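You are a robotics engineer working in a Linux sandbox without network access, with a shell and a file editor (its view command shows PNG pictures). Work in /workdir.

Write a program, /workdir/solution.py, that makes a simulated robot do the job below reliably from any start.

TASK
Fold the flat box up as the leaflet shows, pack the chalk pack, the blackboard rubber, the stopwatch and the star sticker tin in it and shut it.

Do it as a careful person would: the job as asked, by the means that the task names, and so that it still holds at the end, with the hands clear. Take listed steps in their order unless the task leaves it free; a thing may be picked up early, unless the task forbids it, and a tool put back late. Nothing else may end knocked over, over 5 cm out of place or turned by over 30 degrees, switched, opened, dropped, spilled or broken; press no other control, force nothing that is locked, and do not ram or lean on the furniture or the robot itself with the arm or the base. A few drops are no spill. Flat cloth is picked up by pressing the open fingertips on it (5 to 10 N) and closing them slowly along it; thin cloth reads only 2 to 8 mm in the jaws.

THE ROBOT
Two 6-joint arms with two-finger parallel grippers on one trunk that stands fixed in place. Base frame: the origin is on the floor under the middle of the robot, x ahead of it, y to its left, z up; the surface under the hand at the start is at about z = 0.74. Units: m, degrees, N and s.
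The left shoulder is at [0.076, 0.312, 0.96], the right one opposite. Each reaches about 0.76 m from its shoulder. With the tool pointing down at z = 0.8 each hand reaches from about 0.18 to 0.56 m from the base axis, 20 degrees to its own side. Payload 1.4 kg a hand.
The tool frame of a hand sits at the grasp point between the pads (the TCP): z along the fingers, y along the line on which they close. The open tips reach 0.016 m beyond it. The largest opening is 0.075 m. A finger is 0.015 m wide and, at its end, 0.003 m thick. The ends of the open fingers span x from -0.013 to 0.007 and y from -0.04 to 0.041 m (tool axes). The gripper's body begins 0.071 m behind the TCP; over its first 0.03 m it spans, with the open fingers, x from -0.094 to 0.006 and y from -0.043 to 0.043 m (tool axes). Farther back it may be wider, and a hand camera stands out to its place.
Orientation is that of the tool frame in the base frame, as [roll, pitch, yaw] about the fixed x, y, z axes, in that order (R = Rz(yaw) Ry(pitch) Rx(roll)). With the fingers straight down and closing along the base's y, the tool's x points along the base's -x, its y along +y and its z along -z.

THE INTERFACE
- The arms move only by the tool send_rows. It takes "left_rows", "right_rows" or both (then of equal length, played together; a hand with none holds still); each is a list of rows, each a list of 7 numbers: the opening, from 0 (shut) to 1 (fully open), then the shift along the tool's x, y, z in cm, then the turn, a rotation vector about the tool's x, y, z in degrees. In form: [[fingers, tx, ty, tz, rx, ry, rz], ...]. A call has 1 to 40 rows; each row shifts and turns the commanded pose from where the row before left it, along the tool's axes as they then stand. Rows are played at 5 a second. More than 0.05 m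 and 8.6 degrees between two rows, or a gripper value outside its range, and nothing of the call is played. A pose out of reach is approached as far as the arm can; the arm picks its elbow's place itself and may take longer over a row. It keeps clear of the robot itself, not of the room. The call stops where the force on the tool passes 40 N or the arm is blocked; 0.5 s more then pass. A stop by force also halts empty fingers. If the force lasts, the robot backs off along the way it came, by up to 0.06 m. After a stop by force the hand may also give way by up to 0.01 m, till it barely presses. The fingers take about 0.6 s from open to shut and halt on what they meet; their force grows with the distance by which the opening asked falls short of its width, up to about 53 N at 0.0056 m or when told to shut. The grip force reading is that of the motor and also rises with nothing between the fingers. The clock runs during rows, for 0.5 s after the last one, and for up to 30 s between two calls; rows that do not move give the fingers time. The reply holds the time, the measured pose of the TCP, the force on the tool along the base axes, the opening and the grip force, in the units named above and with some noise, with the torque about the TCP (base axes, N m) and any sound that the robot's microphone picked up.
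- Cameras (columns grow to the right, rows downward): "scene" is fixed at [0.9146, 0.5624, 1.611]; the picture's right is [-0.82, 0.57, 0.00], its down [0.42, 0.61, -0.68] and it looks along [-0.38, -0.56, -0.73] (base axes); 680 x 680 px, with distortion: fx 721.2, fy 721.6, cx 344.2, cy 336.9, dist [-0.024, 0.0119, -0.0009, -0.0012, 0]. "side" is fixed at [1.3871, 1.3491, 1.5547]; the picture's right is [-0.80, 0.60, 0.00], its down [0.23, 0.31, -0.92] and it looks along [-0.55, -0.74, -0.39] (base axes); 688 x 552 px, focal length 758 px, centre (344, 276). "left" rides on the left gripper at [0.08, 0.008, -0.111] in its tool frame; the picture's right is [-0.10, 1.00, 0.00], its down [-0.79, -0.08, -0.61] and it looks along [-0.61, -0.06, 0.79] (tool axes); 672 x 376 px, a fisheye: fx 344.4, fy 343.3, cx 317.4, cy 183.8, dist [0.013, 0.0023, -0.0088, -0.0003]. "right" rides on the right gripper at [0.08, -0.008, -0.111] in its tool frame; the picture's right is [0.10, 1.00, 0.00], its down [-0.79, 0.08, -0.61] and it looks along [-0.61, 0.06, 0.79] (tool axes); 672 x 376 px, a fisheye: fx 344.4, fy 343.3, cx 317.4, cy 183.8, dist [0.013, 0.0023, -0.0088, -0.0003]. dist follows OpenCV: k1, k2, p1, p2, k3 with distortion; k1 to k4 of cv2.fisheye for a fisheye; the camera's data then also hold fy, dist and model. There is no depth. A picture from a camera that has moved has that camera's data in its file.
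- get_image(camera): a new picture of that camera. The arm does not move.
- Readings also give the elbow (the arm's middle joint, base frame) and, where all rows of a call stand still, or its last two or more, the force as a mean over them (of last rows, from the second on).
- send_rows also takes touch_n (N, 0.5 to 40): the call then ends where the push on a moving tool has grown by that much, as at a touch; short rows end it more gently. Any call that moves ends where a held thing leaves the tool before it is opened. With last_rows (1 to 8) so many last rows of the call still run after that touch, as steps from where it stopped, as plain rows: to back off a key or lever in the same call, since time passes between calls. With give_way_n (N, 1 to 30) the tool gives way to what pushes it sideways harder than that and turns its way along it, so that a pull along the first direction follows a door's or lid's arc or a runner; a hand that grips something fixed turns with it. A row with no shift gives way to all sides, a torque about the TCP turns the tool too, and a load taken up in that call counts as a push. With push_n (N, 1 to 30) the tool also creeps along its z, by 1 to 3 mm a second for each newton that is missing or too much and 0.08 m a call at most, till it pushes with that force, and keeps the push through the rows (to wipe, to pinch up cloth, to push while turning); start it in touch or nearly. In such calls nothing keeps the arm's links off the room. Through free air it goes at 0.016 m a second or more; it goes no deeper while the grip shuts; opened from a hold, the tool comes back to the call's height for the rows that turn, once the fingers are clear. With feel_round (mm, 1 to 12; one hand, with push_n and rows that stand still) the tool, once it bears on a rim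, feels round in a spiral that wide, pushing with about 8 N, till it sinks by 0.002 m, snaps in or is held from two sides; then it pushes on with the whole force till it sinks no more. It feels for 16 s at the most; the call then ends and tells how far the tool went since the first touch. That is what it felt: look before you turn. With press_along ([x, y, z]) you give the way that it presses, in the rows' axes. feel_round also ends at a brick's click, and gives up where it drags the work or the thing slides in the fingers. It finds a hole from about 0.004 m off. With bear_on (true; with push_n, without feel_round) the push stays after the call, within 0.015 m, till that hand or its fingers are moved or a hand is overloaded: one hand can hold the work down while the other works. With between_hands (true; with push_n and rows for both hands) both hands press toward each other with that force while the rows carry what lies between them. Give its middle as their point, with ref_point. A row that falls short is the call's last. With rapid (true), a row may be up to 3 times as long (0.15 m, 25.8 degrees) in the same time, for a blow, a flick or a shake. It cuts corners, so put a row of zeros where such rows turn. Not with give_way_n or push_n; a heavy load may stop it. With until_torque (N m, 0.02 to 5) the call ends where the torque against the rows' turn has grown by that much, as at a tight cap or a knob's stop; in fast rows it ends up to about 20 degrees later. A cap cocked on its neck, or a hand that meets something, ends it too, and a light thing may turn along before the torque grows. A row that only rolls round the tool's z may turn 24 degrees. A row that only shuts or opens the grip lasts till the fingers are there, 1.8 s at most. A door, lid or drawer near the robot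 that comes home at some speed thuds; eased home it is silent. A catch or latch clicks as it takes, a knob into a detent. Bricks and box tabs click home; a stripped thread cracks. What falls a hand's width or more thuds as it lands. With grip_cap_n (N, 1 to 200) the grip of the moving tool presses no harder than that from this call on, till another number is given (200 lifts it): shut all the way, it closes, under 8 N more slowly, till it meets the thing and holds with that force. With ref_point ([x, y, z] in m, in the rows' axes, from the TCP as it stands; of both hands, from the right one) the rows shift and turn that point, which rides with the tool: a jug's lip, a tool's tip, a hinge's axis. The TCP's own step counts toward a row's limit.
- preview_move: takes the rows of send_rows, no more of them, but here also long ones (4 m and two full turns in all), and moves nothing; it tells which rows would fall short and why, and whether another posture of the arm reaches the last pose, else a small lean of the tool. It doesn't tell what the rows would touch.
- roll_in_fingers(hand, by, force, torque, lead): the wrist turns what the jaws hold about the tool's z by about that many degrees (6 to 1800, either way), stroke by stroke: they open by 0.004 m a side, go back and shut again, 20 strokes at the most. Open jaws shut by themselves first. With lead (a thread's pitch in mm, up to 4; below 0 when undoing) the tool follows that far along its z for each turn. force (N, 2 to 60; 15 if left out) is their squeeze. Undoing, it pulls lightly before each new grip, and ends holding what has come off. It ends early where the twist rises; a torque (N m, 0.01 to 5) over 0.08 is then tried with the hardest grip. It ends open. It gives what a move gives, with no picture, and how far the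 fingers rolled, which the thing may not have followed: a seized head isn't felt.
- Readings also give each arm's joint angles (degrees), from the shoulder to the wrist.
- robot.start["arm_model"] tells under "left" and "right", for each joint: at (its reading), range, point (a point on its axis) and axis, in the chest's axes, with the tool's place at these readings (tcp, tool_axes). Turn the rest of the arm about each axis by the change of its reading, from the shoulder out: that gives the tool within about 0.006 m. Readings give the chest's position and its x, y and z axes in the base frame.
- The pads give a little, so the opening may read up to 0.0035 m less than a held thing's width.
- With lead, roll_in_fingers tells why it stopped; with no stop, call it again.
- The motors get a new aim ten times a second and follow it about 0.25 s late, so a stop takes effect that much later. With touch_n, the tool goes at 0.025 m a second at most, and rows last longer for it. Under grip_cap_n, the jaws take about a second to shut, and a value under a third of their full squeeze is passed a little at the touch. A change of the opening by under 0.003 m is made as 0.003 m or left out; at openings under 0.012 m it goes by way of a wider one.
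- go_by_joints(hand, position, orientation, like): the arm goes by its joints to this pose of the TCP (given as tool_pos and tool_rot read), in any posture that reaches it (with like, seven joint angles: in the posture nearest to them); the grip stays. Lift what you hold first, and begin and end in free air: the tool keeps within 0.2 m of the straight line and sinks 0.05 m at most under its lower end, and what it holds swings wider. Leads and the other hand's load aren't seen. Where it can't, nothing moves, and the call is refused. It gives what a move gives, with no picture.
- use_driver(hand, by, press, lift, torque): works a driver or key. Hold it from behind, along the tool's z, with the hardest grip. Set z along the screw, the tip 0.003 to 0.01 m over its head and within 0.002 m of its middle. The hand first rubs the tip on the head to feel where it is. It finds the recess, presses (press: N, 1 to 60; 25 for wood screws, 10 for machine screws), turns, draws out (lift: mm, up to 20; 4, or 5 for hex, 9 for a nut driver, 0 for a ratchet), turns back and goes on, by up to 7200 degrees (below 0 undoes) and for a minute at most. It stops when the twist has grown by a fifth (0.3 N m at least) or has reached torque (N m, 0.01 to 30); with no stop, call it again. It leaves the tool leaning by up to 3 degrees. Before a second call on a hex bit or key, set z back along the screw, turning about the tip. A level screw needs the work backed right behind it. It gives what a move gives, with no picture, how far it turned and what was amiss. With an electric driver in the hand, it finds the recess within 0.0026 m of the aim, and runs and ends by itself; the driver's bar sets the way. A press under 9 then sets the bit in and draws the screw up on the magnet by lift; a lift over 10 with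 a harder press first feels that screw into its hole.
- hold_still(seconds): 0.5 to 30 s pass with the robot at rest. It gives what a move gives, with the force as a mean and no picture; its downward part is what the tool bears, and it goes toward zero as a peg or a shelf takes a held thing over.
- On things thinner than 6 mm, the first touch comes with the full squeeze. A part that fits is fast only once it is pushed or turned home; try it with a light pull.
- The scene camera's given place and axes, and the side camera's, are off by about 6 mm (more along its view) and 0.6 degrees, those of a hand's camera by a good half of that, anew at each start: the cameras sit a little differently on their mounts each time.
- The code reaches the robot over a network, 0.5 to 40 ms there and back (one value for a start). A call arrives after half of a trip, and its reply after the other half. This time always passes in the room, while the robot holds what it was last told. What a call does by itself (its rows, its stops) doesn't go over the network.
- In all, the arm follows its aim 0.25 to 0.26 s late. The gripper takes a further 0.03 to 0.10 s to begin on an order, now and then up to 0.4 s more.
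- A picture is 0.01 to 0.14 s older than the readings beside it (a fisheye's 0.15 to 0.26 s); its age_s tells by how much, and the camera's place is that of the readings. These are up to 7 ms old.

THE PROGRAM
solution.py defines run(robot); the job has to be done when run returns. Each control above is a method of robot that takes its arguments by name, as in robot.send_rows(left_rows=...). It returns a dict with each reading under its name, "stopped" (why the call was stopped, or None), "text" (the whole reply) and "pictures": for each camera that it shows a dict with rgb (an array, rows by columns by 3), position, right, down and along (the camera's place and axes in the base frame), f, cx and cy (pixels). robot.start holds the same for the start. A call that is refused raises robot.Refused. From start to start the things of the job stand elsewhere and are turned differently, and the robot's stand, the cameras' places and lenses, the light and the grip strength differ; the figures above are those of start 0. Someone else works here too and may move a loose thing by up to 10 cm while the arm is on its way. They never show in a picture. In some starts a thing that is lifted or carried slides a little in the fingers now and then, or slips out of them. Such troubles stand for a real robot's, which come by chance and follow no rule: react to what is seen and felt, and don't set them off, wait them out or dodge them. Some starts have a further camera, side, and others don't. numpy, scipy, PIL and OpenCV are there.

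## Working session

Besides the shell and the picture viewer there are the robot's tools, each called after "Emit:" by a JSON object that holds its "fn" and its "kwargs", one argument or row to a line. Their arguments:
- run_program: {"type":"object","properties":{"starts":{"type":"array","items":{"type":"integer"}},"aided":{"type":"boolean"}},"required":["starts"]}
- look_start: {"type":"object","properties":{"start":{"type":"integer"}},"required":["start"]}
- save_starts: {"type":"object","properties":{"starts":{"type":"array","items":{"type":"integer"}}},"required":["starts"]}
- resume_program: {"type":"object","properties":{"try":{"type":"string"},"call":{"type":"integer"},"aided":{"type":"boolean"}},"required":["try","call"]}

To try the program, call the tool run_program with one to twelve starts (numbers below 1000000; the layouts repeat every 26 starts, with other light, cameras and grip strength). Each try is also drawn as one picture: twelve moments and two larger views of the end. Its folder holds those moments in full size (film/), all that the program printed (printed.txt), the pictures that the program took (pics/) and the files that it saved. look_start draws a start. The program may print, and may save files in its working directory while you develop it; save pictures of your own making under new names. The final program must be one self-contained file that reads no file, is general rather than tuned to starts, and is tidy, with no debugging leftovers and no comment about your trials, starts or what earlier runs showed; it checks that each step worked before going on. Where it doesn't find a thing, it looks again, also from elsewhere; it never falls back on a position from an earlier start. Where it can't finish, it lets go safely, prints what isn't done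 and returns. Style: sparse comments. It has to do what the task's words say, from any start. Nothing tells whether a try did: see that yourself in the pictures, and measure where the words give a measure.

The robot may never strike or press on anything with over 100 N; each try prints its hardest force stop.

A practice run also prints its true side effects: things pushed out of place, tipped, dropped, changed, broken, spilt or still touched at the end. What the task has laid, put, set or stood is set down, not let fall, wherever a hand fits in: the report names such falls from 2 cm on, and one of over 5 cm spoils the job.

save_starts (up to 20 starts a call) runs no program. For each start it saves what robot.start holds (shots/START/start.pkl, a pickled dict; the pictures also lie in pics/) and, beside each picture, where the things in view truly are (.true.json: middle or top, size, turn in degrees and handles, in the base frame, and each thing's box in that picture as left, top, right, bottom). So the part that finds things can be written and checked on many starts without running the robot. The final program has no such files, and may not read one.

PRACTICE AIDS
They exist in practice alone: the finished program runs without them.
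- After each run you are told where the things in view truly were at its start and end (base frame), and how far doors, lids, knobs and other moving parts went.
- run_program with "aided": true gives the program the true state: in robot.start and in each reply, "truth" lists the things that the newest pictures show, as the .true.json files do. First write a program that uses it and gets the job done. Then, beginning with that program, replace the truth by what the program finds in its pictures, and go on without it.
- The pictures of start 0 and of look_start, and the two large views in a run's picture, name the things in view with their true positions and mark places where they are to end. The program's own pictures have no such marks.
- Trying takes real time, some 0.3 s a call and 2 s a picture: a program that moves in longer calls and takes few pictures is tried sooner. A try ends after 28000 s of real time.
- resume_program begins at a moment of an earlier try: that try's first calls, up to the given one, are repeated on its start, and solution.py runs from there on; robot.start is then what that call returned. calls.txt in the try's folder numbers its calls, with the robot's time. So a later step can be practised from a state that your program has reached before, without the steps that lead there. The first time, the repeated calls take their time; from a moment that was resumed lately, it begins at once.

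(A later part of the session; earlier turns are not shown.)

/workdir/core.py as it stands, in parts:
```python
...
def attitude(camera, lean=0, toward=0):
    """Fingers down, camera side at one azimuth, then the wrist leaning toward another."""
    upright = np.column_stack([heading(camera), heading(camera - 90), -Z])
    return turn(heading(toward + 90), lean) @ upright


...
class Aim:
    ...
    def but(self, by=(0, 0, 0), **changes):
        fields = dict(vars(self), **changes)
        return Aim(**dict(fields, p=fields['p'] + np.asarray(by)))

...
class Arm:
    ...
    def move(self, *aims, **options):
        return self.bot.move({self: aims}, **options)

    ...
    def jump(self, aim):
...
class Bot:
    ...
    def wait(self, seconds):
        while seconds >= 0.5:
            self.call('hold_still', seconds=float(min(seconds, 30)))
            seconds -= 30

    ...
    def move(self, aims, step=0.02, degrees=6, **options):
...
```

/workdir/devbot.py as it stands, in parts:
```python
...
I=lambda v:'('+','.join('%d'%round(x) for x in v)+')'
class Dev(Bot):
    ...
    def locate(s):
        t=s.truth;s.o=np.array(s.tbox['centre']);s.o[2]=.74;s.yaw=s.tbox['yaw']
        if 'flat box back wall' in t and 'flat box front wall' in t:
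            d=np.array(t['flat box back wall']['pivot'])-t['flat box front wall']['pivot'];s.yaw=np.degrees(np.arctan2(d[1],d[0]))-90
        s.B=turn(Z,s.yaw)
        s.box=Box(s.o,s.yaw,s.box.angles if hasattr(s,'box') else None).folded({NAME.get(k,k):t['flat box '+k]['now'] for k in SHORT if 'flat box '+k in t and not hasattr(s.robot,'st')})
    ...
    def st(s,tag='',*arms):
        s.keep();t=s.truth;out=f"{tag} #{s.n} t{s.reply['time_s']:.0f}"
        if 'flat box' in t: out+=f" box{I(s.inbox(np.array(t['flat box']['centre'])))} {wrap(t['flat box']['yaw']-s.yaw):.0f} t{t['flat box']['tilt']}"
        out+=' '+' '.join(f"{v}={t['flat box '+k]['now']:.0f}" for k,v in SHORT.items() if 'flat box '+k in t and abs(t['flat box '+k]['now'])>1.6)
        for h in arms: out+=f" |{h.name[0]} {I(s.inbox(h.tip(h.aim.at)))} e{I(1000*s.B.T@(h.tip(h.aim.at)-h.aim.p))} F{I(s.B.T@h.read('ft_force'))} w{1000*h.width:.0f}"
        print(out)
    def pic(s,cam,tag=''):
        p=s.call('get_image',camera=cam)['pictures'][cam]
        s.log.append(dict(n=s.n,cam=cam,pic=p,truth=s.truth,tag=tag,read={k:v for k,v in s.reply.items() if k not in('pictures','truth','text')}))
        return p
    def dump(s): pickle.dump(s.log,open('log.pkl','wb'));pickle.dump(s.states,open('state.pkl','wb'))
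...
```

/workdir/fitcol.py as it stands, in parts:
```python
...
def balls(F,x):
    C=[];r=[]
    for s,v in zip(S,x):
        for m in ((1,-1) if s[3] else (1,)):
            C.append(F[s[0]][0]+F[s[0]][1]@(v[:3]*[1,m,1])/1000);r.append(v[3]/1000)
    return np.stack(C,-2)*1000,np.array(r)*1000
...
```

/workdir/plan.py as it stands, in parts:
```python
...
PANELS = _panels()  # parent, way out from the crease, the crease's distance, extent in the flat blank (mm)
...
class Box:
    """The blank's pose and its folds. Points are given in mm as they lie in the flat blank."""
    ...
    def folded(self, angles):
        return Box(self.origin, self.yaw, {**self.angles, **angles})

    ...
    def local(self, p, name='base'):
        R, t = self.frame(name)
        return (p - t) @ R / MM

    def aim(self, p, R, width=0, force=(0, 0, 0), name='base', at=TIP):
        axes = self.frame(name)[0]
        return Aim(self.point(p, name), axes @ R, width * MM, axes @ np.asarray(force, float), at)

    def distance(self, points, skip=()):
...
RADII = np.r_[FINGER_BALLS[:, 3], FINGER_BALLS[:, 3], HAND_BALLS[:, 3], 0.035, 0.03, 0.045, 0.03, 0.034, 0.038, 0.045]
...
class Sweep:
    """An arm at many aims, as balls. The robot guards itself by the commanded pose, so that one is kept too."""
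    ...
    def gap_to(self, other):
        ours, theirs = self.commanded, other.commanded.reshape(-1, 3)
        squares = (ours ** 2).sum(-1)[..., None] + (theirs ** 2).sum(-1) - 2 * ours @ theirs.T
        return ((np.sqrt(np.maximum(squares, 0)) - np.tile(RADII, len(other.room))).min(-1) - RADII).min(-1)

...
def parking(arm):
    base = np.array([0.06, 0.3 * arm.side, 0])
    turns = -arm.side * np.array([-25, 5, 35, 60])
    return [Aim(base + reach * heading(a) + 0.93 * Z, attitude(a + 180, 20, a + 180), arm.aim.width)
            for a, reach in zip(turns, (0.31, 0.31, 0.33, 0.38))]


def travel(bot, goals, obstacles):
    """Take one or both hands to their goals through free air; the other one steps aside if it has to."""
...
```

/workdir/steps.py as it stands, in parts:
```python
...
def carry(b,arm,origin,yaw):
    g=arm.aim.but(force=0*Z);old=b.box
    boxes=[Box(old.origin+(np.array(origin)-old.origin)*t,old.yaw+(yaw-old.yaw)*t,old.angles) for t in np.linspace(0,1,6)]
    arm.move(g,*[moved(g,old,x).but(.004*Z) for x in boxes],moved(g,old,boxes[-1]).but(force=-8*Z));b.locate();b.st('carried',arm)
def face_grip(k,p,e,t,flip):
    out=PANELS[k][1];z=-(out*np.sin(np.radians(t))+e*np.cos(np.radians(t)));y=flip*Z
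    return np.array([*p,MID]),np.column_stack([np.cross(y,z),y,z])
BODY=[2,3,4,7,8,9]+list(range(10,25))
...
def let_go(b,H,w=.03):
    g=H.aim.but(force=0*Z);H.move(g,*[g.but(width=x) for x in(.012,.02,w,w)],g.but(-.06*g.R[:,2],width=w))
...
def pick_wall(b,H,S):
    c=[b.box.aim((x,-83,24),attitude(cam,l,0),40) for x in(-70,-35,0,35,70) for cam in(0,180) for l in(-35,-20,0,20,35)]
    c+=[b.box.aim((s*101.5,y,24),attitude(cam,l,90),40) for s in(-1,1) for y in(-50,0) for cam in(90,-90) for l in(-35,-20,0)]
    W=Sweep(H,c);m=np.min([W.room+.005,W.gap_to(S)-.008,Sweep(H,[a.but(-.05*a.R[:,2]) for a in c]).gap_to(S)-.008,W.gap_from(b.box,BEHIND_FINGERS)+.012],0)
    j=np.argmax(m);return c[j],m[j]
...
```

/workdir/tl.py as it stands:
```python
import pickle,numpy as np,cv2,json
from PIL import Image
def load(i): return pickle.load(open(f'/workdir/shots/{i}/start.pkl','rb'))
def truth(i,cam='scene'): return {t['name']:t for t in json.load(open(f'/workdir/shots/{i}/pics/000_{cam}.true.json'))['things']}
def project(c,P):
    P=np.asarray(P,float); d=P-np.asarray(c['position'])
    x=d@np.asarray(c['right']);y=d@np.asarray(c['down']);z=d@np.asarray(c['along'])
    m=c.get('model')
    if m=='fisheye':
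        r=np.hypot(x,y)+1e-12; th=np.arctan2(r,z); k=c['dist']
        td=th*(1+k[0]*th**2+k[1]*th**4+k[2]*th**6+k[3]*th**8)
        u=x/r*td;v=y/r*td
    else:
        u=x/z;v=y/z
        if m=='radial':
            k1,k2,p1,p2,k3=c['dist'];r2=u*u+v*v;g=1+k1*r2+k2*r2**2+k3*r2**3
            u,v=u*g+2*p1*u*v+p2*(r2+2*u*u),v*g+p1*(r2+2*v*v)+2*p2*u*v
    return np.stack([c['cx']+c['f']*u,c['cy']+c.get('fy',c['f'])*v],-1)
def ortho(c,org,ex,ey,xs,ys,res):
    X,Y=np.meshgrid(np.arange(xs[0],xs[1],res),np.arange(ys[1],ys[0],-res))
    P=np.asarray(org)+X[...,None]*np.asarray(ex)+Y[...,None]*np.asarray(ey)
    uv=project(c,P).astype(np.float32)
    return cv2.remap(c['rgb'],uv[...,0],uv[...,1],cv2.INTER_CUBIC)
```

```bash
cd /workdir; cat steps.py; cat e9.py
```

```text
def hold(b,arm,p,R,N=24):
    return [b.A((p[0],p[1],12),R),b.A((p[0],p[1],3),R),b.A((p[0],p[1],3),R,F=(0,0,-N))]
def unhold(arm,h=.09):
    a=arm.aim.but(force=np.zeros(3));return [a,a.but(Z*.012),a.but(Z*h)]
def push(b,hinge,out,L,th,R0,F,h=13,lean=None):
    lean=np.clip(65-th,-10,40) if lean is None else lean
    t,m=np.radians(th),np.radians(max(th,90-lean))
    u=lambda a:out*np.cos(a)+Z*np.sin(a);v=lambda a:-out*np.sin(a)+Z*np.cos(a)
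    return b.A(np.array(hinge)+L*u(t)-h*u(m)-4.5*v(m),turn(np.cross(Z,out),lean)@R0,0,F*v(t))
def finger_points():
    h=np.arange(0,60,2.)
    t=np.interp(h,[0,20,30,50,70],[2.3,5.5,10,22,28]);x=-5-h*np.interp(h,[0,70],[.9,1.28])
    return np.concatenate([np.c_[xx+0*h,s*t,-h] for xx in(6,x) for s in(-1,1)])
FP=finger_points()
def touch(b,p,n,R,up,room,F):
    """tip near p (on the flap's middle plane); n = push direction; the flap reaches `room` further along up"""
    P=FP@R.T;ok=P@up<room+.5
    return b.A(p-n*((P[ok]@n).max()+1.5),R,0,F*n)
def ear(b,s,sy,ths,ph,R,F,r=33,depth=14):
    t,f=np.radians(ths),np.radians(ph);u=np.array([s*np.cos(t),0,np.sin(t)]);v=np.array([-s*np.sin(t),0,np.cos(t)])
    e=Y*sy*np.cos(f)+v*np.sin(f);n=-Y*sy*np.sin(f)+v*np.cos(f)
    return touch(b,np.array([s*101.5,sy*83.2,1.4])+u*(48-depth)+e*r,n,R,u,depth,F)
def pick_holder(b,arm,sweep,spots,boxes,N=12):
    c=[b.box.aim((*p,3),attitude(cam,l,t),force=-N*Z) for p in spots for cam in range(0,360,30) for l,t in [(0,0)]+[(l,t) for l in(15,30,42) for t in range(0,360,45)]]
    S=Sweep(arm,c);i=np.where(S.room>.008)[0];c=[c[j] for j in i];S=Sweep(arm,c)
    m=np.minimum(S.room+.005,np.minimum(S.gap_to(sweep),Sweep(arm,[a.but(.06*Z,force=0*Z) for a in c]).gap_to(sweep))-.005)
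    for x in boxes: m=np.minimum(m,S.gap_from(x))
    lean=np.array([np.degrees(np.arccos(-a.R[2,2])) for a in c])
    j=np.argmax(np.minimum(m,.03)-lean*.0003);return c[j].but(force=0*Z),m[j]
def press(a,N=24): return [a.but(.012*Z),a,a.but(force=-N*Z)]
def ear_plans(b,k,top):
    now=b.box.angles[k]
    s=1 if 'right' in k else -1;sy=1 if 'back' in k else -1;side=k.split()[0]+' side';out=[]
    for arm in(b.right,b.left):
      for flip in(1,-1):
        for f0 in(now,now+15,now+30):
          for ths in(90,):
            Rg=np.column_stack([flip*sy*Y,np.cross(-s*X,flip*sy*Y),-s*X])
            f=lambda ph,w=0,Rg=Rg,ths=ths,flip=flip:b.box.folded({side:ths,k:ph}).aim((s*133,sy*(83.2+(44 if flip>0 else 30)),MID),Rg,w,name=k)
            S=Sweep(arm,[f(f0,55).but(.04*Z)]+[f(a) for a in np.linspace(f0,top,6)])
            out.append((min(S.room.min(),.02)-(f0-now)*.0002-(90-ths)*.0002,arm,f,f0,S,(arm.name,flip,f0,ths,round(S.room.min()*1000))))
    return sorted(out,key=lambda x:-x[0])

def fold_ear(b,k,goal=135):
    best=[]
    for top in(goal,110):
      for sc,P,f,f0,S,info in ear_plans(b,k,top)[:4]:
        if sc<0 or f0>top-30: continue
        H=b.left if P is b.right else b.right
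        h,m=pick_holder(b,H,S,[(x,y) for x in(-65,0,65) for y in((-165,-115,-45,45,112,170,240) if b.box.angles["front"]<10 else(-50,-10,30))],[b.box.folded({k:a}) for a in(0,45,90,135)])
        best.append((min(sc,m-.01)-(goal-top)*.0004,P,H,f,f0,top,h,info,m))
    _,P,H,f,f0,top,h,info,m=max(best,key=lambda x:x[0])
    print(k,info,top,I(b.box.local(h.p)),round(m*1000))
    travel(b,{P:f(f0,55).but(.04*Z),H:h.but(.06*Z)},[b.box])
    b.move({H:press(h,10),P:[f(f0,55)]},step=.012)
    P.move(*[f(f0,w) for w in(40,25,10,0,0,0)])
    P.move(*[f(a) for a in np.linspace(f0,top,15)]);b.st('top',P,H)
    b.wait(25 if top>130 else 0)
    P.move(*[f(a) for a in np.linspace(top,top*.57,9)],*[f(top*.57,w) for w in (10,20,30,30,30)])
    b.move({P:unhold(P,.06),H:unhold(H)});b.box=b.box.folded({k:top*.57});b.locate();b.st('off')
    if top<130: fold_ear(b,k,goal)
def yz(b,y,z,a,w,finger,cam,F=(0,0),g=None):
    """finger: -1 front one, +1 back one; its pad tip at (y,z); a: wrist leans to the front"""
    cam,x,t=cam;R=turn(X,a)@attitude(cam,t,180);sd=finger*np.sign(R[1,1])
    return b.box.aim((x,y,z),R,w if g is None else g,(0,*F),at=TIP+Y*sd*w/2000)
def front_plan(b,cam):
    c=lambda d:np.cos(np.radians(d));s=lambda d:np.sin(np.radians(d))
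    def arc(th,a,S,d=0):
        r=104-d;return yz(b,-86.5-r*c(th)-1.5*s(th),1.4+r*s(th)-1.5*c(th),-a,40,-1,cam,(S*c(th)+3*s(th)*(S>0),-S*s(th)+3*c(th)*(S>0)))
    P={}
    P['down']=[yz(b,-198,z,3,40,-1,cam) for z in(60,10,0)]+[yz(b,-198,0,3,40,-1,cam,(0,-3))]
    P['butt']=[yz(b,y,0,2,40,-1,cam,(S,-4)) for y,S in((-196,2),(-194,4),(-192,8),(-191,11))]
    P['lift']=[arc(th,min(th*.7,20),11) for th in(4,12,21,30,38,45)]
    P['lower']=[arc(th,min(th*.7,20),S) for th,S in((36,9),(28,7),(22,3))]+[arc(20,5,0,-12)]
    P['hook']=[yz(b,-215,30,15,0,1,cam),yz(b,-210,12,35,0,1,cam),yz(b,-200,4,38,0,1,cam),yz(b,-178,4,38,0,1,cam)]
    def up(th):
        a=np.interp(th,[10,50,90],[28,28,20]);m=max(th,90-a);w=np.interp(th,[30,70],[0,62])
        return yz(b,-86.5-104*c(th)+16*c(m)-4*s(m),1.4+104*s(th)-16*s(m)-4*c(m),a,w,1,(cam[0],np.interp(th,[45,90],[cam[1],-30]),np.interp(th,[45,90],[cam[2],0])),(3*s(th),3*c(th)))
    P['up']=[up(t) for t in range(15,91,5)]
    cam=(cam[0],-30,0)
    def over(p):
        r=36;y=-86.5+6.8*s(p/2)+r*s(p)-4*c(p);z=50.6+6.8*c(p/2)+r*c(p)+2*s(p)
        a=np.interp(p,[0,90,140,180],[20,20,6,0]);w=min(62,(y+89)/c(a)+np.interp(p,[60,100],[25,0])) if p>60 else 62
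        F=np.interp(p,[0,30,100,180],[4,7,7,0])
        return yz(b,y,z,a,w,1,cam,(F*max(c(p),0),-F*s(p)))
    P['over']=[over(p) for p in range(10,91,10)];P['over2']=[over(p) for p in range(100,141,10)]
    P['in']=[over(p) for p in range(150,181,10)];e=P['in'][-1];P['pinch']=[e.but(width=0)]*4
    P['off']=[yz(b,-83,20,0,30,0,cam)]*3+[yz(b,-83,90,0,30,0,cam)]
    return P
def fold_front(b):
    L,R=b.left,b.right;best=[]
    for cam in[(c,x,t) for c in(0,180) for x in(-25,-87) for t in(0,15,30)]:
        P=front_plan(b,cam);S=Sweep(L,sum(P.values(),[]));best.append((min(S.room.min(),.015)-cam[2]*.0003,P))
    P=max(best,key=lambda x:x[0])[1];S=Sweep(L,sum(P.values(),[])[::3])
    h,m=pick_holder(b,R,S,[(x,y) for x in(-30,0,30,65) for y in(0,25,50)],[b.box]);print(I(b.box.local(h.p)),round(m*1000))
    travel(b,{L:P['down'][0],R:h.but(.06*Z)},[b.box])
    b.move({R:press(h,18),L:P['down']},step=.012);b.st('down',L,R)
    for k in list(P)[1:]:
        L.move(*P[k],step=.02,degrees=8);b.st(k,L)
        print(*[l for l in b.reply['text'].split('\n') if 'click' in l or 'sound' in l],end='')
    R.move(*unhold(R))
def about(aim,p,axis,deg):
    Q=turn(axis,deg);return aim.but(p=p+Q@(aim.p-p),R=Q@aim.R)
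def crease_front(b,top=50):
    L,R=b.left,b.right;box=b.box;c=[];piv=box.point((0,-86.5,MID));ax=box.R@X
    for cam in(-90,90):
        for lean in(0,15,25):
          for y in(20,50):
            g=box.aim((101.5,y,26),attitude(cam,lean,90));path=[about(g,piv,ax,a) for a in np.linspace(0,top,11)];S=Sweep(R,[g.but(.06*Z,width=.04)]+path[::2])
            if S.room.min()<.005: continue
            h,m=pick_holder(b,L,S,[(x,-116) for x in(-50,-20,10)],[box],20);c.append((min(m,S.room.min()),g,path,h,(cam,lean,y)))
    m,g,path,h,info=max(c,key=lambda x:x[0]);print(info,round(m*1000),I(box.local(h.p)))
    travel(b,{R:g.but(.06*Z,width=.04),L:h.but(.06*Z)},[box])
    b.move({L:press(h,20),R:[g.but(width=.04)]},step=.012);R.move(*[g.but(width=w) for w in(.03,.015,0,0,0)]);b.st('grip',L,R)
    R.move(*path);b.st('tipped',L,R);R.move(*path[:3:-1]);L.move(*unhold(L)[:1],h.but(.02*Z),h.but(.07*Z-.04*box.R@Y));R.move(*path[3::-1]);b.st('back',R)
    R.move(*[g.but(width=w) for w in(.01,.02,.03,.03)],g.but(.06*Z,width=.03));b.locate();b.st('free')
def fold_front(b):
    L,R=b.left,b.right;best=[];t0=b.box.angles['front'] or 24
    for cam in[(c,x,t) for c in(0,180) for x in(-30,-60) for t in(0,15)]:
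        P=front_plan(b,cam);P['up']=[a for a,t in zip(P['up'],range(15,91,5)) if t>t0-5];s=P['up'][0].but(force=0*Z)
        P=dict(down=[s.but(b.box.R@[0,-.025,.05]),s.but(b.box.R@[0,-.025,0])],**{k:P[k] for k in('up','over','over2','in','pinch','off')})
        S=Sweep(L,sum(P.values(),[]));best.append((min(S.room.min(),.015)-cam[2]*.0003,P,cam))
    m,P,cam=max(best,key=lambda x:x[0]);S=Sweep(L,sum(P.values(),[])[::3]);print(cam,m)
    h,m=pick_holder(b,R,S,[(x,y) for x in(-30,0,30,65) for y in(0,25,50)],[b.box]);print(I(b.box.local(h.p)),round(m*1000))
    travel(b,{L:P['down'][0],R:h.but(.06*Z)},[b.box])
    bear(b,R,h,20);L.move(*P['down']);b.st('down',L,R)
    for k in list(P)[1:]:
        if k in('pinch','off'): L.relax();L.move(*P[k])
        else: L.follow(*P[k],stride=3 if k=='up' else 2,degrees=8)
        b.st(k,L)
        print(*[l for l in b.reply['text'].split('\n') if 'click' in l or 'sound' in l],end='')
    R.move(*unhold(R));b.st('done')
def bear(b,arm,spot,N):
    arm.move(spot.but(.012*Z),spot,spot.but(force=-5*Z),step=.012)
    f0=arm.read('ft_force')
    here=spot.but(p=arm.tip(spot.at))
    ok=arm.move(here.but(force=-5*Z),here.but(force=-N*Z))
    print('bear',ok,I(1000*(here.p-spot.p)),I(f0),I(arm.read('ft_force')))
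def side_plan(b,k,cam,y,top,lean0=10):
    s=1 if 'right' in k else -1;th0=b.box.angles[k]
    def at(th,gap=0,F=0):
        t=np.radians(th);u=np.array([s*np.cos(t),0,np.sin(t)]);v=np.array([-s*np.sin(t),0,np.cos(t)])
        lean=np.interp(th,[30,75,110],[35,lean0,0]);R=turn(Y,s*lean)@attitude(cam)
        off=np.interp(th,[90,120,150],[5,3.5,2.5])
        return b.box.aim(np.array([s*101.5,y,MID])+np.interp(th,[90,130],[36,40])*u-(off+gap)*v,R,0,F*v)
    return at,[at(th0,15).but(.05*Z),at(th0,15)]+[at(t) for t in np.arange(th0,top+1,10)]
def overfold(b,k,top=152,F=22):
    best=[]
    for P in(b.left,b.right):
        for cam in(90,-90):
            for y in(-45,0,45):
                at,path=side_plan(b,k,cam,y,top);S=Sweep(P,path)
                if S.room.min()<.005: continue
                H=b.left if P is b.right else b.right
                h,m=pick_holder(b,H,S,[(x,y) for x in(-80,-40,0,40,80) for y in(-165,-115,-50,50,112,170)],[b.box.folded({k:a}) for a in(80,120,150)],20)
                best.append((min(m,S.room.min()+.01,.03)-abs(y)*1e-4,P,H,at,path,h,(P.name,cam,y)))
    m,P,H,at,path,h,info=max(best,key=lambda x:x[0]);print(k,info,round(m*1000),I(b.box.local(h.p)))
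    travel(b,{P:path[0],H:h.but(.06*Z)},[b.box]);bear(b,H,h,20);P.move(path[1])
    th0=b.box.angles[k]
    P.move(*[at(t,0,np.interp(t,[th0,135],[0,7])) for t in np.linspace(th0,135,8)]);b.st('135',P)
    for f in(10,13,F):
        P.move(at(top,0,f));b.wait(1);b.st(str(f),P)
    b.wait(10);b.st('held',P);b.wait(20);b.st('held',P)
    P.move(*[at(t) for t in np.linspace(top,90,7)],at(90,12),at(90,12).but(.05*Z));H.move(*unhold(H));b.locate();b.st('off')
def snd(b): return [l for l in b.reply['text'].split('\n') if 'click' in l or 'sound' in l or 'heard' in l]
def moved(aim,old,new):
    Q=new.R@old.R.T;return aim.but(p=new.origin+Q@(aim.p-old.origin),R=Q@aim.R)
def raise_back(b,top=65):
    L,R=b.left,b.right;box=b.box;g=L.aim.but(force=0*Z)
    up=about(g,box.point((0,-86.5,0)),box.R@X,8).but(.03*Z);best=[]
    angles=[(a,0) for a in(10,25,40,55,70,85)]+[(90,a) for a in np.linspace(10,top,5)]
    for cam in(0,90,180,270):
      for y,tw,ln in[(y,tw,ln) for y in(200,240) for tw in(0,25) for ln in(35,45)]:
        R0=attitude(cam+tw,ln,tw)
        def at(a,l,F=0,R0=R0,y=y):
            f=box.folded({'back':a,'lid':l});t=a+l
            return Aim(f.point((np.interp(t,[10,80],[120,105]),y,np.interp(t,[10,80],[-12,-5])),'lid'),box.R@R0,0,F*f.frame('lid')[0]@Z)
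        under=box.aim((120,y,7),R0);path=[under]+[at(a,l,np.interp(a+l,[20,80,110],[1.5,2,3])) for a,l in angles]
        S=Sweep(R,path);m=min(S.room.min(),S.gap_to(Sweep(L,[g,up])).min()-.01)
        m=min(m,min((box.folded({'back':a,'lid':l}).distance(S.balls[i+1,10:])-RADII[10:]).min() for i,(a,l) in enumerate(angles))+.005)
        best.append((m,path,at,(cam,y,tw,ln,I(1000*np.array([S.room.min(),S.gap_to(Sweep(L,[g,up])).min()])))))
    m,path,at,info=max(best,key=lambda x:x[0]);print(info,round(m*1000))
    out=path[0].but(box.R@X*.04);travel(b,{R:out.but(.07*Z)},[box]);R.move(out)
    L.move(up);b.st('lifted',L);R.move(path[0]);L.move(g,g.but(force=-12*Z));b.st('set',L,R)
    R.move(*path[1:7]);b.st('back',R);R.move(*path[7:]);b.wait(5);b.st('lid',L,R)
    R.move(at(90,top/2,1.5),at(70,top/2,1),at(50,top/2),at(40,top/2-5),at(40,top/2-5).but(box.R@X*.05+.04*Z));b.st('off',L,R)
def carry(b,arm,origin,yaw):
    g=arm.aim.but(force=0*Z);old=b.box
    boxes=[Box(old.origin+(np.array(origin)-old.origin)*t,old.yaw+(yaw-old.yaw)*t,old.angles) for t in np.linspace(0,1,6)]
    arm.move(g,*[moved(g,old,x).but(.004*Z) for x in boxes],moved(g,old,boxes[-1]).but(force=-8*Z));b.locate();b.st('carried',arm)
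def face_grip(k,p,e,t,flip):
    out=PANELS[k][1];z=-(out*np.sin(np.radians(t))+e*np.cos(np.radians(t)));y=flip*Z
    return np.array([*p,MID]),np.column_stack([np.cross(y,z),y,z])
BODY=[2,3,4,7,8,9]+list(range(10,25))
def lid_plan(b,P,k,T,cands,lids):
    best=[];a0=b.box.angles
    for c in cands:
      for dl in lids:
        pp,Rg=face_grip(k,*c)
        def state(a,dl=dl): return b.box.folded({k:a,'back':a0['back']+dl*.5*a/T,'lid':a0['lid']+dl*.5*a/T})
        def f(a,w=0,pp=pp,Rg=Rg,state=state): return state(a).aim(pp,Rg,w,name=k)
        A=np.linspace(0,T,6);pre=f(0,60);pre=pre.but(-.04*pre.R[:,2]);S=Sweep(P,[f(a) for a in A]+[pre])
        m=min(S.room.min(),min((state(a).distance(S.balls[i,BODY],skip=(k,))-RADII[BODY]).min() for i,a in enumerate(A))+.004)
        best.append((min(m,.02)-abs(dl)*5e-5,f,pre,S,(c[0],c[2:],dl,round(m*1000))))
    return max(best,key=lambda x:x[0])
def fold_lid_flap(b,P,k,tops,wait=20):
    sx=-1 if 'left' in k else 1;H=b.left if P is b.right else b.right
    c=[((x,316),X,t,f) for x in(-20,20) for t in(45,60,75,90,105) for f in(1,-1)] if k=='tuck' else[((sx*116,y),Y,t,f) for y in(235,255) for t in(40,50,60,70,90) for f in(1,-1)]
    for T in tops:
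        m,f,pre,S,info=lid_plan(b,P,k,T,c,(-30,-45,-60) if k=='tuck' else(0,-25))
        if m>.003: break
    h,mh=pick_holder(b,H,S,[(x,y) for x in(-60,0,60) for y in(-50,-10,30)],[b.box]);print(k,T,info,I(b.box.local(h.p)),round(mh*1000))
    travel(b,{P:pre,H:h.but(.07*Z)},[b.box]);bear(b,H,h,12)
    P.move(f(0,60),step=.012);P.move(*[f(0,w) for w in(45,30,15,0,0,0)]);b.st('grip',P)
    P.move(*[f(a) for a in np.linspace(0,T,16)]);b.st('top',P,H);b.wait(wait);r=T*.57
    e=f(r,40);e.p=b.box.folded({k:r}).aim(*[b.box.local(f(0).p,k),np.eye(3)],name=k).p;e.R=b.box.folded({k:r}).frame(k)[0]@b.box.frame(k)[0].T@f(0).R
    P.move(*[f(a) for a in np.linspace(T,r,5)],e.but(width=0),*[e.but(width=w) for w in(.01,.025,.04,.04)],e.but(-.04*e.R[:,2]))
    H.move(*unhold(H));b.box=b.box.folded({k:r});b.locate();b.st('off')
def crease_back(b,top=80):
    L,R=b.left,b.right;box=b.box;c=[];piv=box.point((0,86.5,MID));ax=-box.R@X
    for T in(top,top-10,top-20):
      for cam in(-90,90):
        for lean in(25,33,40,47):
            g=box.aim((101.5,66 if cam<0 else 70,22),attitude(cam,lean,-90));path=[about(g,piv,ax,a) for a in np.linspace(0,T,15)];pre=g.but(-.045*g.R[:,2],width=.035)
            S=Sweep(R,[pre]+path[::2]);m=min(S.room.min(),Sweep(R,[g]).gap_from(box,BEHIND_FINGERS)[0]+.003)
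            c.append((min(m,.01)-(top-T)*.0005,g,pre,path,T,(cam,lean,T,round(m*1000))))
    m,g,pre,path,T,info=max(c,key=lambda x:x[0]);print(info)
    travel(b,{R:pre},[box]);R.move(g.but(width=.035),step=.012);R.move(*[g.but(width=w) for w in(.025,.012,0,0,0)]);b.st('grip',R)
    F=lambda a:np.interp(a,[0,15],[4,11])*(box.R@[0,.25*np.interp(a,[30,60],[1,0]),-1])
    P=[p.but(force=F(a)) for p,a in zip(path,np.linspace(0,T,15))]
    for i in(0,5,10): R.move(*P[i:i+5]);b.st('tip',R)
    b.wait(10);R.move(*[p.but(force=-4*Z) for p in path[::-1]],g);b.st('back',R)
    return g
def take_front(b,H,x=-20,cam=180,lean=0):
    g=b.box.aim((x,-83,22),attitude(cam,lean,180),40);travel(b,{H:g.but(-.05*g.R[:,2])},[b.box]);H.move(g,*[g.but(width=w) for w in(.03,.02,.01,0,0,0)],g.but(width=0,force=-6*Z))
def let_go(b,H,w=.03):
    g=H.aim.but(force=0*Z);H.move(g,*[g.but(width=x) for x in(.012,.02,w,w)],g.but(-.06*g.R[:,2],width=w))
def refold_ear(b,P,k,top=154):
    sc,_,f,f0,S,info=[x for x in ear_plans(b,k,top) if x[1] is P][0];print(k,info)
    travel(b,{P:f(f0,45).but(.04*Z)},[b.box]);P.move(f(f0,45),step=.012)
    P.move(*[f(f0,w) for w in(35,25,10,0,0,0)]);P.move(*[f(a).but(force=-8*Z) for a in np.linspace(f0,top,12)]);b.st('top',P);b.wait(25);b.st('top',P)
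    P.move(*[f(a).but(force=-8*Z) for a in np.linspace(top,top*.58,9)]);let_go(b,P);b.box=b.box.folded({k:top*.58});b.locate();b.st('off')
def crease_lid(b,top):
    L,R=b.left,b.right;box=b.box;B=box.angles['back'];best=[];angles=np.linspace(0,90-B+top,12);state=lambda l:box.folded({'back':min(90,B+l),'lid':max(0,B+l-90)})
    for cam in(0,90,180,270):
      for y,tw,ln in[(y,tw,ln) for y in(210,240) for tw in(0,25,50) for ln in(25,35,45)]:
        R0=attitude(cam+tw,ln,tw)
        def at(l,gap=0,x=None,R0=R0,y=y):
            f=state(l);t=B+l
            return Aim(f.point((x or np.interp(t,[10,80],[120,105]),y,np.interp(t,[10,80],[-14,-5])-gap),'lid'),box.R@R0,0)
        path=[at(0,12,165),at(0,12)]+[at(l) for l in angles]
        S=Sweep(R,path);m=min(S.room.min(),S.gap_to(Sweep(L,[L.aim])).min()-.01)
        m=min(m,min((state(l).distance(S.balls[i+2,10:])-RADII[10:]).min() for i,l in enumerate(angles))+.005)
        best.append((m,path,at,(cam,y,tw,ln)))
    m,path,at,info=max(best,key=lambda x:x[0]);print(info,round(m*1000))
    travel(b,{R:path[0].but(.03*Z)},[box]);R.move(*path);b.wait(10);b.st('lid',R)
    R.move(*[at(l) for l in np.linspace(angles[-1],85-B,5)],at(75-B,5),at(75-B,5,165));b.pic('scene');b.locate();b.st('off')
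def pick_wall(b,H,S):
    c=[b.box.aim((x,-83,24),attitude(cam,l,0),40) for x in(-70,-35,0,35,70) for cam in(0,180) for l in(-35,-20,0,20,35)]
    c+=[b.box.aim((s*101.5,y,24),attitude(cam,l,90),40) for s in(-1,1) for y in(-50,0) for cam in(90,-90) for l in(-35,-20,0)]
    W=Sweep(H,c);m=np.min([W.room+.005,W.gap_to(S)-.008,Sweep(H,[a.but(-.05*a.R[:,2]) for a in c]).gap_to(S)-.008,W.gap_from(b.box,BEHIND_FINGERS)+.012],0)
    j=np.argmax(m);return c[j],m[j]
def fold_lid_flap(b,P,k,tops,wait=20):
    sx=-1 if 'left' in k else 1;H=b.left if P is b.right else b.right
    c=[((x,316),X,t,f) for x in(-20,20) for t in(45,60,75,90,105) for f in(1,-1)] if k=='tuck' else[((sx*116,y),Y,t,f) for y in(235,255) for t in(40,50,60,70,90) for f in(1,-1)]
    for T in tops:
        m,f,pre,S,info=lid_plan(b,P,k,T,c,(-30,-45,-60) if k=='tuck' else(0,-25,20))
        if m>.003: break
    h,mh=pick_wall(b,H,S);print(k,T,info,I(b.box.local(h.p)),round(mh*1000))
    travel(b,{P:pre,H:h.but(-.05*h.R[:,2])},[b.box]);H.move(h,*[h.but(width=w) for w in(.03,.02,.01,0,0,0)],h.but(width=0,force=-6*Z))
    P.move(f(0,60),step=.012);P.move(*[f(0,w) for w in(45,30,15,0,0,0)]);b.st('grip',P)
    P.move(*[f(a) for a in np.linspace(0,T,16)]);b.st('top',P,H);b.wait(wait);r=T*.57
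    e=f(r,40);e.p=b.box.folded({k:r}).aim(*[b.box.local(f(0).p,k),np.eye(3)],name=k).p;e.R=b.box.folded({k:r}).frame(k)[0]@b.box.frame(k)[0].T@f(0).R
    P.move(*[f(a) for a in np.linspace(T,r,5)],e.but(width=0),*[e.but(width=w) for w in(.01,.025,.04,.04)],e.but(-.04*e.R[:,2]))
    let_go(b,H);b.box=b.box.folded({k:r});b.pic('scene');b.locate();b.st('off')
def run(robot):
    b=Dev(robot,14,389,'041_start14');L,R=b.left,b.right;A=b.A
    try:
        b.box=b.box.folded({'left side':90,'right side':90,'front':90,'top':81,'inner':99,**{k:89 for k in PANELS if 'ear' in k},'back':29})
        crease_lid(b,82)
        assert b.box.angles['lid']>25
        let_go(b,L)
        fold_lid_flap(b,R,'right wing',(140,130,120,110,100))
        fold_lid_flap(b,L,'left wing',(130,120,110,100));fold_lid_flap(b,R,'tuck',(150,140,130,120),25)
    finally: b.dump()
```

```bash
cd /workdir; cat show.py mock.py scan3.py; ls runs/042_start14 runs/042_start14/film | head -50; ls v
```

```text
import sys,pickle,glob,cv2,numpy as np
run=sorted(glob.glob('runs/*'))[-1] if len(sys.argv)<2 or sys.argv[1]=='-' else glob.glob(f'runs/{sys.argv[1]}*')[0]
fs=sorted(glob.glob(run+'/film/*.png'));idx=[int(a) for a in sys.argv[2:]] or range(len(fs))
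ims=[]
for i in idx:
    im=cv2.imread(fs[i])[40:340,170:490].copy();cv2.putText(im,fs[i].split('/')[-1][:-4],(3,14),0,.45,(0,255,255),1);ims.append(im)
n=3 if len(ims)>4 else 2
while len(ims)%n: ims.append(0*ims[0])
cv2.imwrite('v/a.png',np.vstack([np.hstack(ims[i:i+n]) for i in range(0,len(ims),n)]));print([f.split('/')[-1] for f in fs])
import sys,runpy,pickle,numpy as np,os,json,glob
from tl import load,truth
from core import *
import core
def rpy(a): return Rotation.from_euler('xyz',a,degrees=True).as_matrix()
class Mock:
    class Refused(Exception): pass
    def __init__(s,n,pose=None):
        s.start=load(n);t={}
        for c in('side','left','right','scene'): t.update(truth(n,c))
        if pose:
            t['flat box']['centre']=[pose[0],pose[1],.741];t['flat box']['yaw']=pose[2];t.pop('flat box back wall',0)
        s.start['truth']=list(t.values());s.st={}
        for h in('left','right'): s.st[h]=[np.array(s.start[h+'_tool_pos']),rpy(s.start[h+'_tool_rot']),1]
        s.t=0
    def reply(s):
        r=dict(s.start);r['time_s']=s.t
        for h,(p,R,g) in s.st.items():
            r[h+'_tool_pos']=p.tolist();r[h+'_tool_rot']=Rotation.from_matrix(R).as_euler('xyz',degrees=True).tolist();r[h+'_grip_width']=g*.075
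        return r
    def chk(s,h,seq):
        m=[inverse(1 if h=='left' else -1,p,R) for p,R in seq];i=np.argmin([x[1] for x in m])
        if m[i][1]<0: print('  REACH',h,'row',i,'/',len(m),seq[i][0].round(3),np.degrees(m[i][0]).round(),m[i][1].round())
    def send_rows(s,**kw):
        for h in s.st:
            seq=[]
            for row in kw.get(h+'_rows',[]):
                p,R,g=s.st[h];row=np.array(row)
                assert np.linalg.norm(row[1:4])<=5 and np.linalg.norm(row[4:])<=8.6,row
                p=p+R@row[1:4]/100;R=R@spin(np.radians(row[4:]));s.st[h]=[p,R,row[0]];seq.append((p,R))
            if seq: s.chk(h,seq);n=len(seq)
        s.t+=.2*n+.5
        return s.reply()
    def go_by_joints(s,hand,position,orientation,**kw):
        s.st[hand][:2]=np.array(position),rpy(orientation);s.chk(hand,[s.st[hand][:2]]);return s.reply()
    def hold_still(s,seconds): s.t+=seconds;return s.reply()
    def preview_move(s,**kw): return dict(text='',stopped=None)
    def get_image(s,camera): return dict(pictures=s.start['pictures'],truth=s.start['truth'])
if __name__=='__main__':
    import builtins;pr=builtins.print
    m=Mock(int(sys.argv[1]),list(map(float,sys.argv[2:])));g=runpy.run_path('solution.py');f=g['run'];os.makedirs('/tmp/mock',exist_ok=True);os.chdir('/tmp/mock')
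    if 'Dev' in g:
        def st(s,tag='',*a): pr(tag,end='; ')
        g['Dev'].st=st
    f(m);print('MOCK END',m.t)
exec(open('scan2.py').read().split('def top')[0])
def top(A,box,k,cands,lids):
    res=(0,'')
    for c in cands:
      for dl in lids:
        for T in range(max(res[0]+10,70),161,10):
            st=[{k:a,'back':41+l*.7,'lid':11+l*.3} for a,l in zip(np.linspace(0,T,5),np.linspace(0,dl,5))]+[{k:T*.55,'back':41,'lid':11}]
            if score(A,box,k,st,*c)<.006: break
            res=(T,f't{c[2]}{"+" if c[3]>0 else "-"}/{dl}')
    return f'{res[0]:3d} {res[1]:10s}'
for x,y in((.3,-.08),(.3,-.14),(.34,-.12),(.38,-.16)):
  for yaw in(-165,-150,-135,-120,-105,-90,-75):
    box=Box((x,y,TABLE),yaw).folded(base);s=f'{yaw} {x} {y}'
    for A in(R,L):
        s+=' |'+A.name
        for k,sx in(('right wing',1),('left wing',-1)):
            if A is L and sx>0: continue
            s+=f' {k[0]}w '+top(A,box,k,[((sx*118,260 if t<50 else 225),Y,t,f) for t in(0,20,40,55,70,90,110,130) for f in(1,-1)],[0,20,40])
        if A is R: s+=' tuck '+top(A,box,'tuck',[((0,318),X,t,f) for t in(30,45,60,75,90,105,120,135,150) for f in(1,-1)],[0,-20,20])
    print(s)
runs/042_start14:
calls.txt
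film
film.png
log.pkl
pics
printed.txt
solution.py
state.pkl

runs/042_start14/film:
00_864s.png
01_864s.png
02_912s.png
03_912s.png
04_912s.png
05_912s.png
06_912s.png
07_912s.png
08_912s.png
09_912s.png
10_912s.png
11_912s.png
a.png
b.png
sheet0.png
sheet1.png
sheet2.png
sheet3.png
sheet4.png
```

View /workdir/start0/pics/000_scene.png

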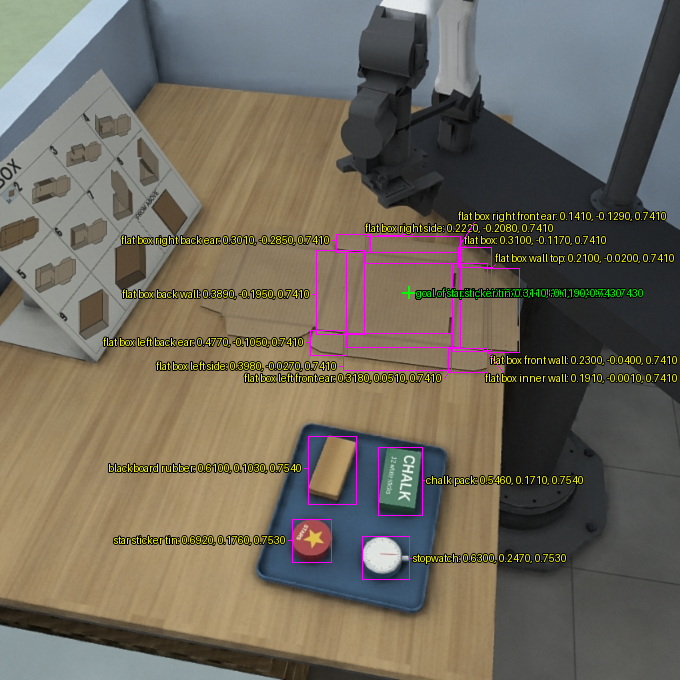

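View /workdir/runs/042_start14/film/11_912s.png

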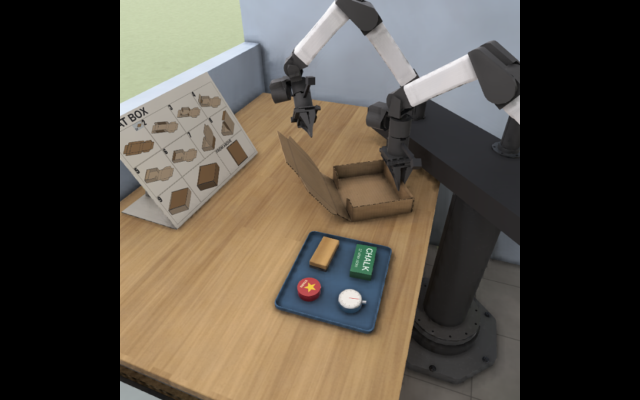

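```bash
cd /workdir; cat scan2.py | head -30; tail -20 runs/042_start14/printed.txt; tail -12 runs/042_start14/calls.txt | cut -c1-150
```

```text
exec(open('scan1.py').read().split('def best')[0])
def score(A,box,k,states,p,e,t,flip):
    pp,Rg=grip(k,p,e,t,flip);bs=[box.folded(s) for s in states];aims=[b.aim(pp,Rg,0.,name=k) for b in bs]
    S=Sweep(A,aims);m=S.room.min()
    if m<0: return m
    idx=[2,3,4,7,8,9]+list(range(10,25))
    return min(m,min((b.distance(S.balls[i,idx],skip=(k,))-RADII[idx]).min() for i,b in enumerate(bs))+.004)
def top(A,box,k,cands,lids):
    res=(0,'')
    for c in cands:
      for l0,l1 in lids:
        for T in range(max(res[0]+10,70),161,10):
            st=[{k:a,'back':50+(l-88)*.6,'lid':38+(l-88)*.4} for a,l in zip(np.linspace(0,T,5),np.linspace(l0,l1,5))]
            if score(A,box,k,st,*c)<.004: break
            res=(T,f't{c[2]}{"+" if c[3]>0 else "-"}/{l1}')
    return f'{res[0]:3d} {res[1]:10s}'
for x,y in((.34,-.12),(.38,-.16)):
  for yaw in(-195,-180,-165,-150,-135,-120,-105,-90,-75):
    box=Box((x,y,TABLE),yaw).folded(base);s=f'{yaw} {x} {y}'
    for A in(R,L):
        s+=' |'+A.name
        for k,sx in(('right wing',1),('left wing',-1)):
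            s+=f' {k[0]}w '+top(A,box,k,[((sx*119,260 if t<50 else 240),Y,t,f) for t in(0,20,40,55,70,90) for f in(1,-1)],[(88,88),(88,60),(88,115)])
        if A is R: s+=' tuck '+top(A,box,'tuck',[((0,318),X,t,f) for t in(30,45,60,75,90,105,120,135,150) for f in(1,-1)],[(88,88),(88,50),(88,25)])
    print(s)
(180, 210, 0, 45) 23
lid #394 t909 box(-5,-2,1) 2 t0 Ls=90 Rs=90 LB=90 RB=90 F=90 I=98 B=91 lid=30 tuck=-5 Rw=12 |r (104,52,96) e(-1,38,29) F(1,6,9) w0
off #397 t912 box(0,0,1) -0 t0 Ls=90 Rs=90 LB=90 RB=90 F=90 T=83 I=98 B=41 lid=13
Traceback (most recent call last):
  File "solution.py", line 771, in run
    assert b.box.angles['lid']>25
           ^^^^^^^^^^^^^^^^^^^^^^
AssertionError
386 880.1 s preview_move
387 883.8 s send_rows
388 883.9 s preview_move
389 887.2 s send_rows
390 888.0 s preview_move
391 893.4 s send_rows
392 893.4 s preview_move
393 898.4 s send_rows
394 908.9 s hold_still
395 908.9 s preview_move
396 912.3 s send_rows
397 912.3 s get_image
```

```bash
cd /workdir
cat >> steps.py <<'E'
def lid_plan(b,P,k,T,cands,lids,other=None):
    best=[];a0=b.box.angles
    for c in cands:
      for dl in lids:
        pp,Rg=face_grip(k,*c)
        def state(a,dl=dl): return b.box.folded({k:a,'back':a0['back']+dl*.7*a/T,'lid':a0['lid']+dl*.3*a/T})
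        def f(a,w=0,pp=pp,Rg=Rg,state=state): return state(a).aim(pp,Rg,w,name=k)
        A=np.linspace(0,T,6);pre=f(0,50);pre=pre.but(-.035*pre.R[:,2]);end=b.box.folded({k:T*.58}).aim(pp,Rg,0,name=k);S=Sweep(P,[f(a) for a in A]+[pre,end,end.but(-.035*end.R[:,2],width=.04)])
        m=min(S.room.min(),min((state(a).distance(S.balls[i,BODY],skip=(k,))-RADII[BODY]).min() for i,a in enumerate(A))+.004)
        if other is not None and m>0: m=min(m,S.gap_to(other).min()-.012)
        best.append((min(m,.02)-abs(dl)*5e-5,f,pre,end,S,(c[0],c[2:],dl,round(m*1000))))
    return max(best,key=lambda x:x[0])
def fold_lid_flap(b,P,k,tops,wait=20,keep=False):
    sx=-1 if 'left' in k else 1;H=b.left if P is b.right else b.right
    c=[((x,318),X,t,f) for x in(-20,20) for t in(30,45,60,75,90,105) for f in(1,-1)] if k=='tuck' else[((sx*117,y),Y,t,f) for y in(225,250) for t in(40,55,70,90) for f in(1,-1)]
    for T in tops:
        m,f,pre,e,S,info=lid_plan(b,P,k,T,c,(-20,0,20) if k=='tuck' else(0,20,40),Sweep(H,[H.aim]) if keep else None)
        if m>.003: break
    print(k,T,info)
    if keep: travel(b,{P:pre},[b.box])
    else:
        h,mh=pick_wall(b,H,S);print(I(b.box.local(h.p)),round(mh*1000))
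        travel(b,{P:pre,H:h.but(-.05*h.R[:,2])},[b.box]);H.move(h,*[h.but(width=w) for w in(.03,.02,.01,0,0,0)],h.but(width=0,force=-6*Z))
    P.move(f(0,50),step=.012);P.move(*[f(0,w) for w in(35,20,10,0,0,0)]);b.st('grip',P)
    P.move(*[f(a) for a in np.linspace(0,T,16)]);b.st('top',P,H);b.wait(wait);r=T*.58
    P.move(*[f(a) for a in np.linspace(T,r,5)],e,*[e.but(width=w) for w in(.01,.025,.04,.04)],e.but(-.035*e.R[:,2],width=.04))
    b.box=b.box.folded({k:r});b.pic('scene');b.locate();b.st('off')
E
cat > e10.py <<'E'
def run(robot):
    b=Dev(robot,14,397,'042_start14');L,R=b.left,b.right;A=b.A
    try:
        b.box=b.box.folded({'left side':90,'right side':90,'front':90,'top':81,'inner':99,**{k:89 for k in PANELS if 'ear' in k},'back':41,'lid':13})
        if hasattr(robot,'st'):
            L.jump(b.box.aim((-20,-83,22),attitude(180),0));L.aim.width=0
        travel(b,{R:parking(R)[1]},[b.box])
        carry(b,L,(.34,-.12,.74),-128)
        if hasattr(robot,'st'): b.box=Box((.34,-.12,.74),-128,b.box.angles);b.locate=lambda:0
        fold_lid_flap(b,R,'right wing',(140,130,120,110,100),keep=True)
        fold_lid_flap(b,R,'tuck',(140,130,120,110),25,keep=True)
        travel(b,{R:parking(R)[1]},[b.box])
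        carry(b,L,(.32,-.12,.74),-82)
        if hasattr(robot,'st'): b.box=Box((.32,-.12,.74),-82,b.box.angles)
        let_go(b,L)
        fold_lid_flap(b,L,'left wing',(130,120,110,100))
    finally: b.dump()
E
cat core.py plan.py devbot.py steps.py e10.py > solution.py; python mock.py 14 .335 -.116 -102
```

```text
carried; right wing 130 ((117, 250), (55, 1), 0, 6)
grip; top; off; tuck 120 ((20, 318), (30, 1), -20, 4)
grip; top; off; carried; left wing 110 ((-117, 250), (90, -1), 0, 25)
(70,-83,24) 16
grip; top; off; MOCK END 148.89999999999998
```

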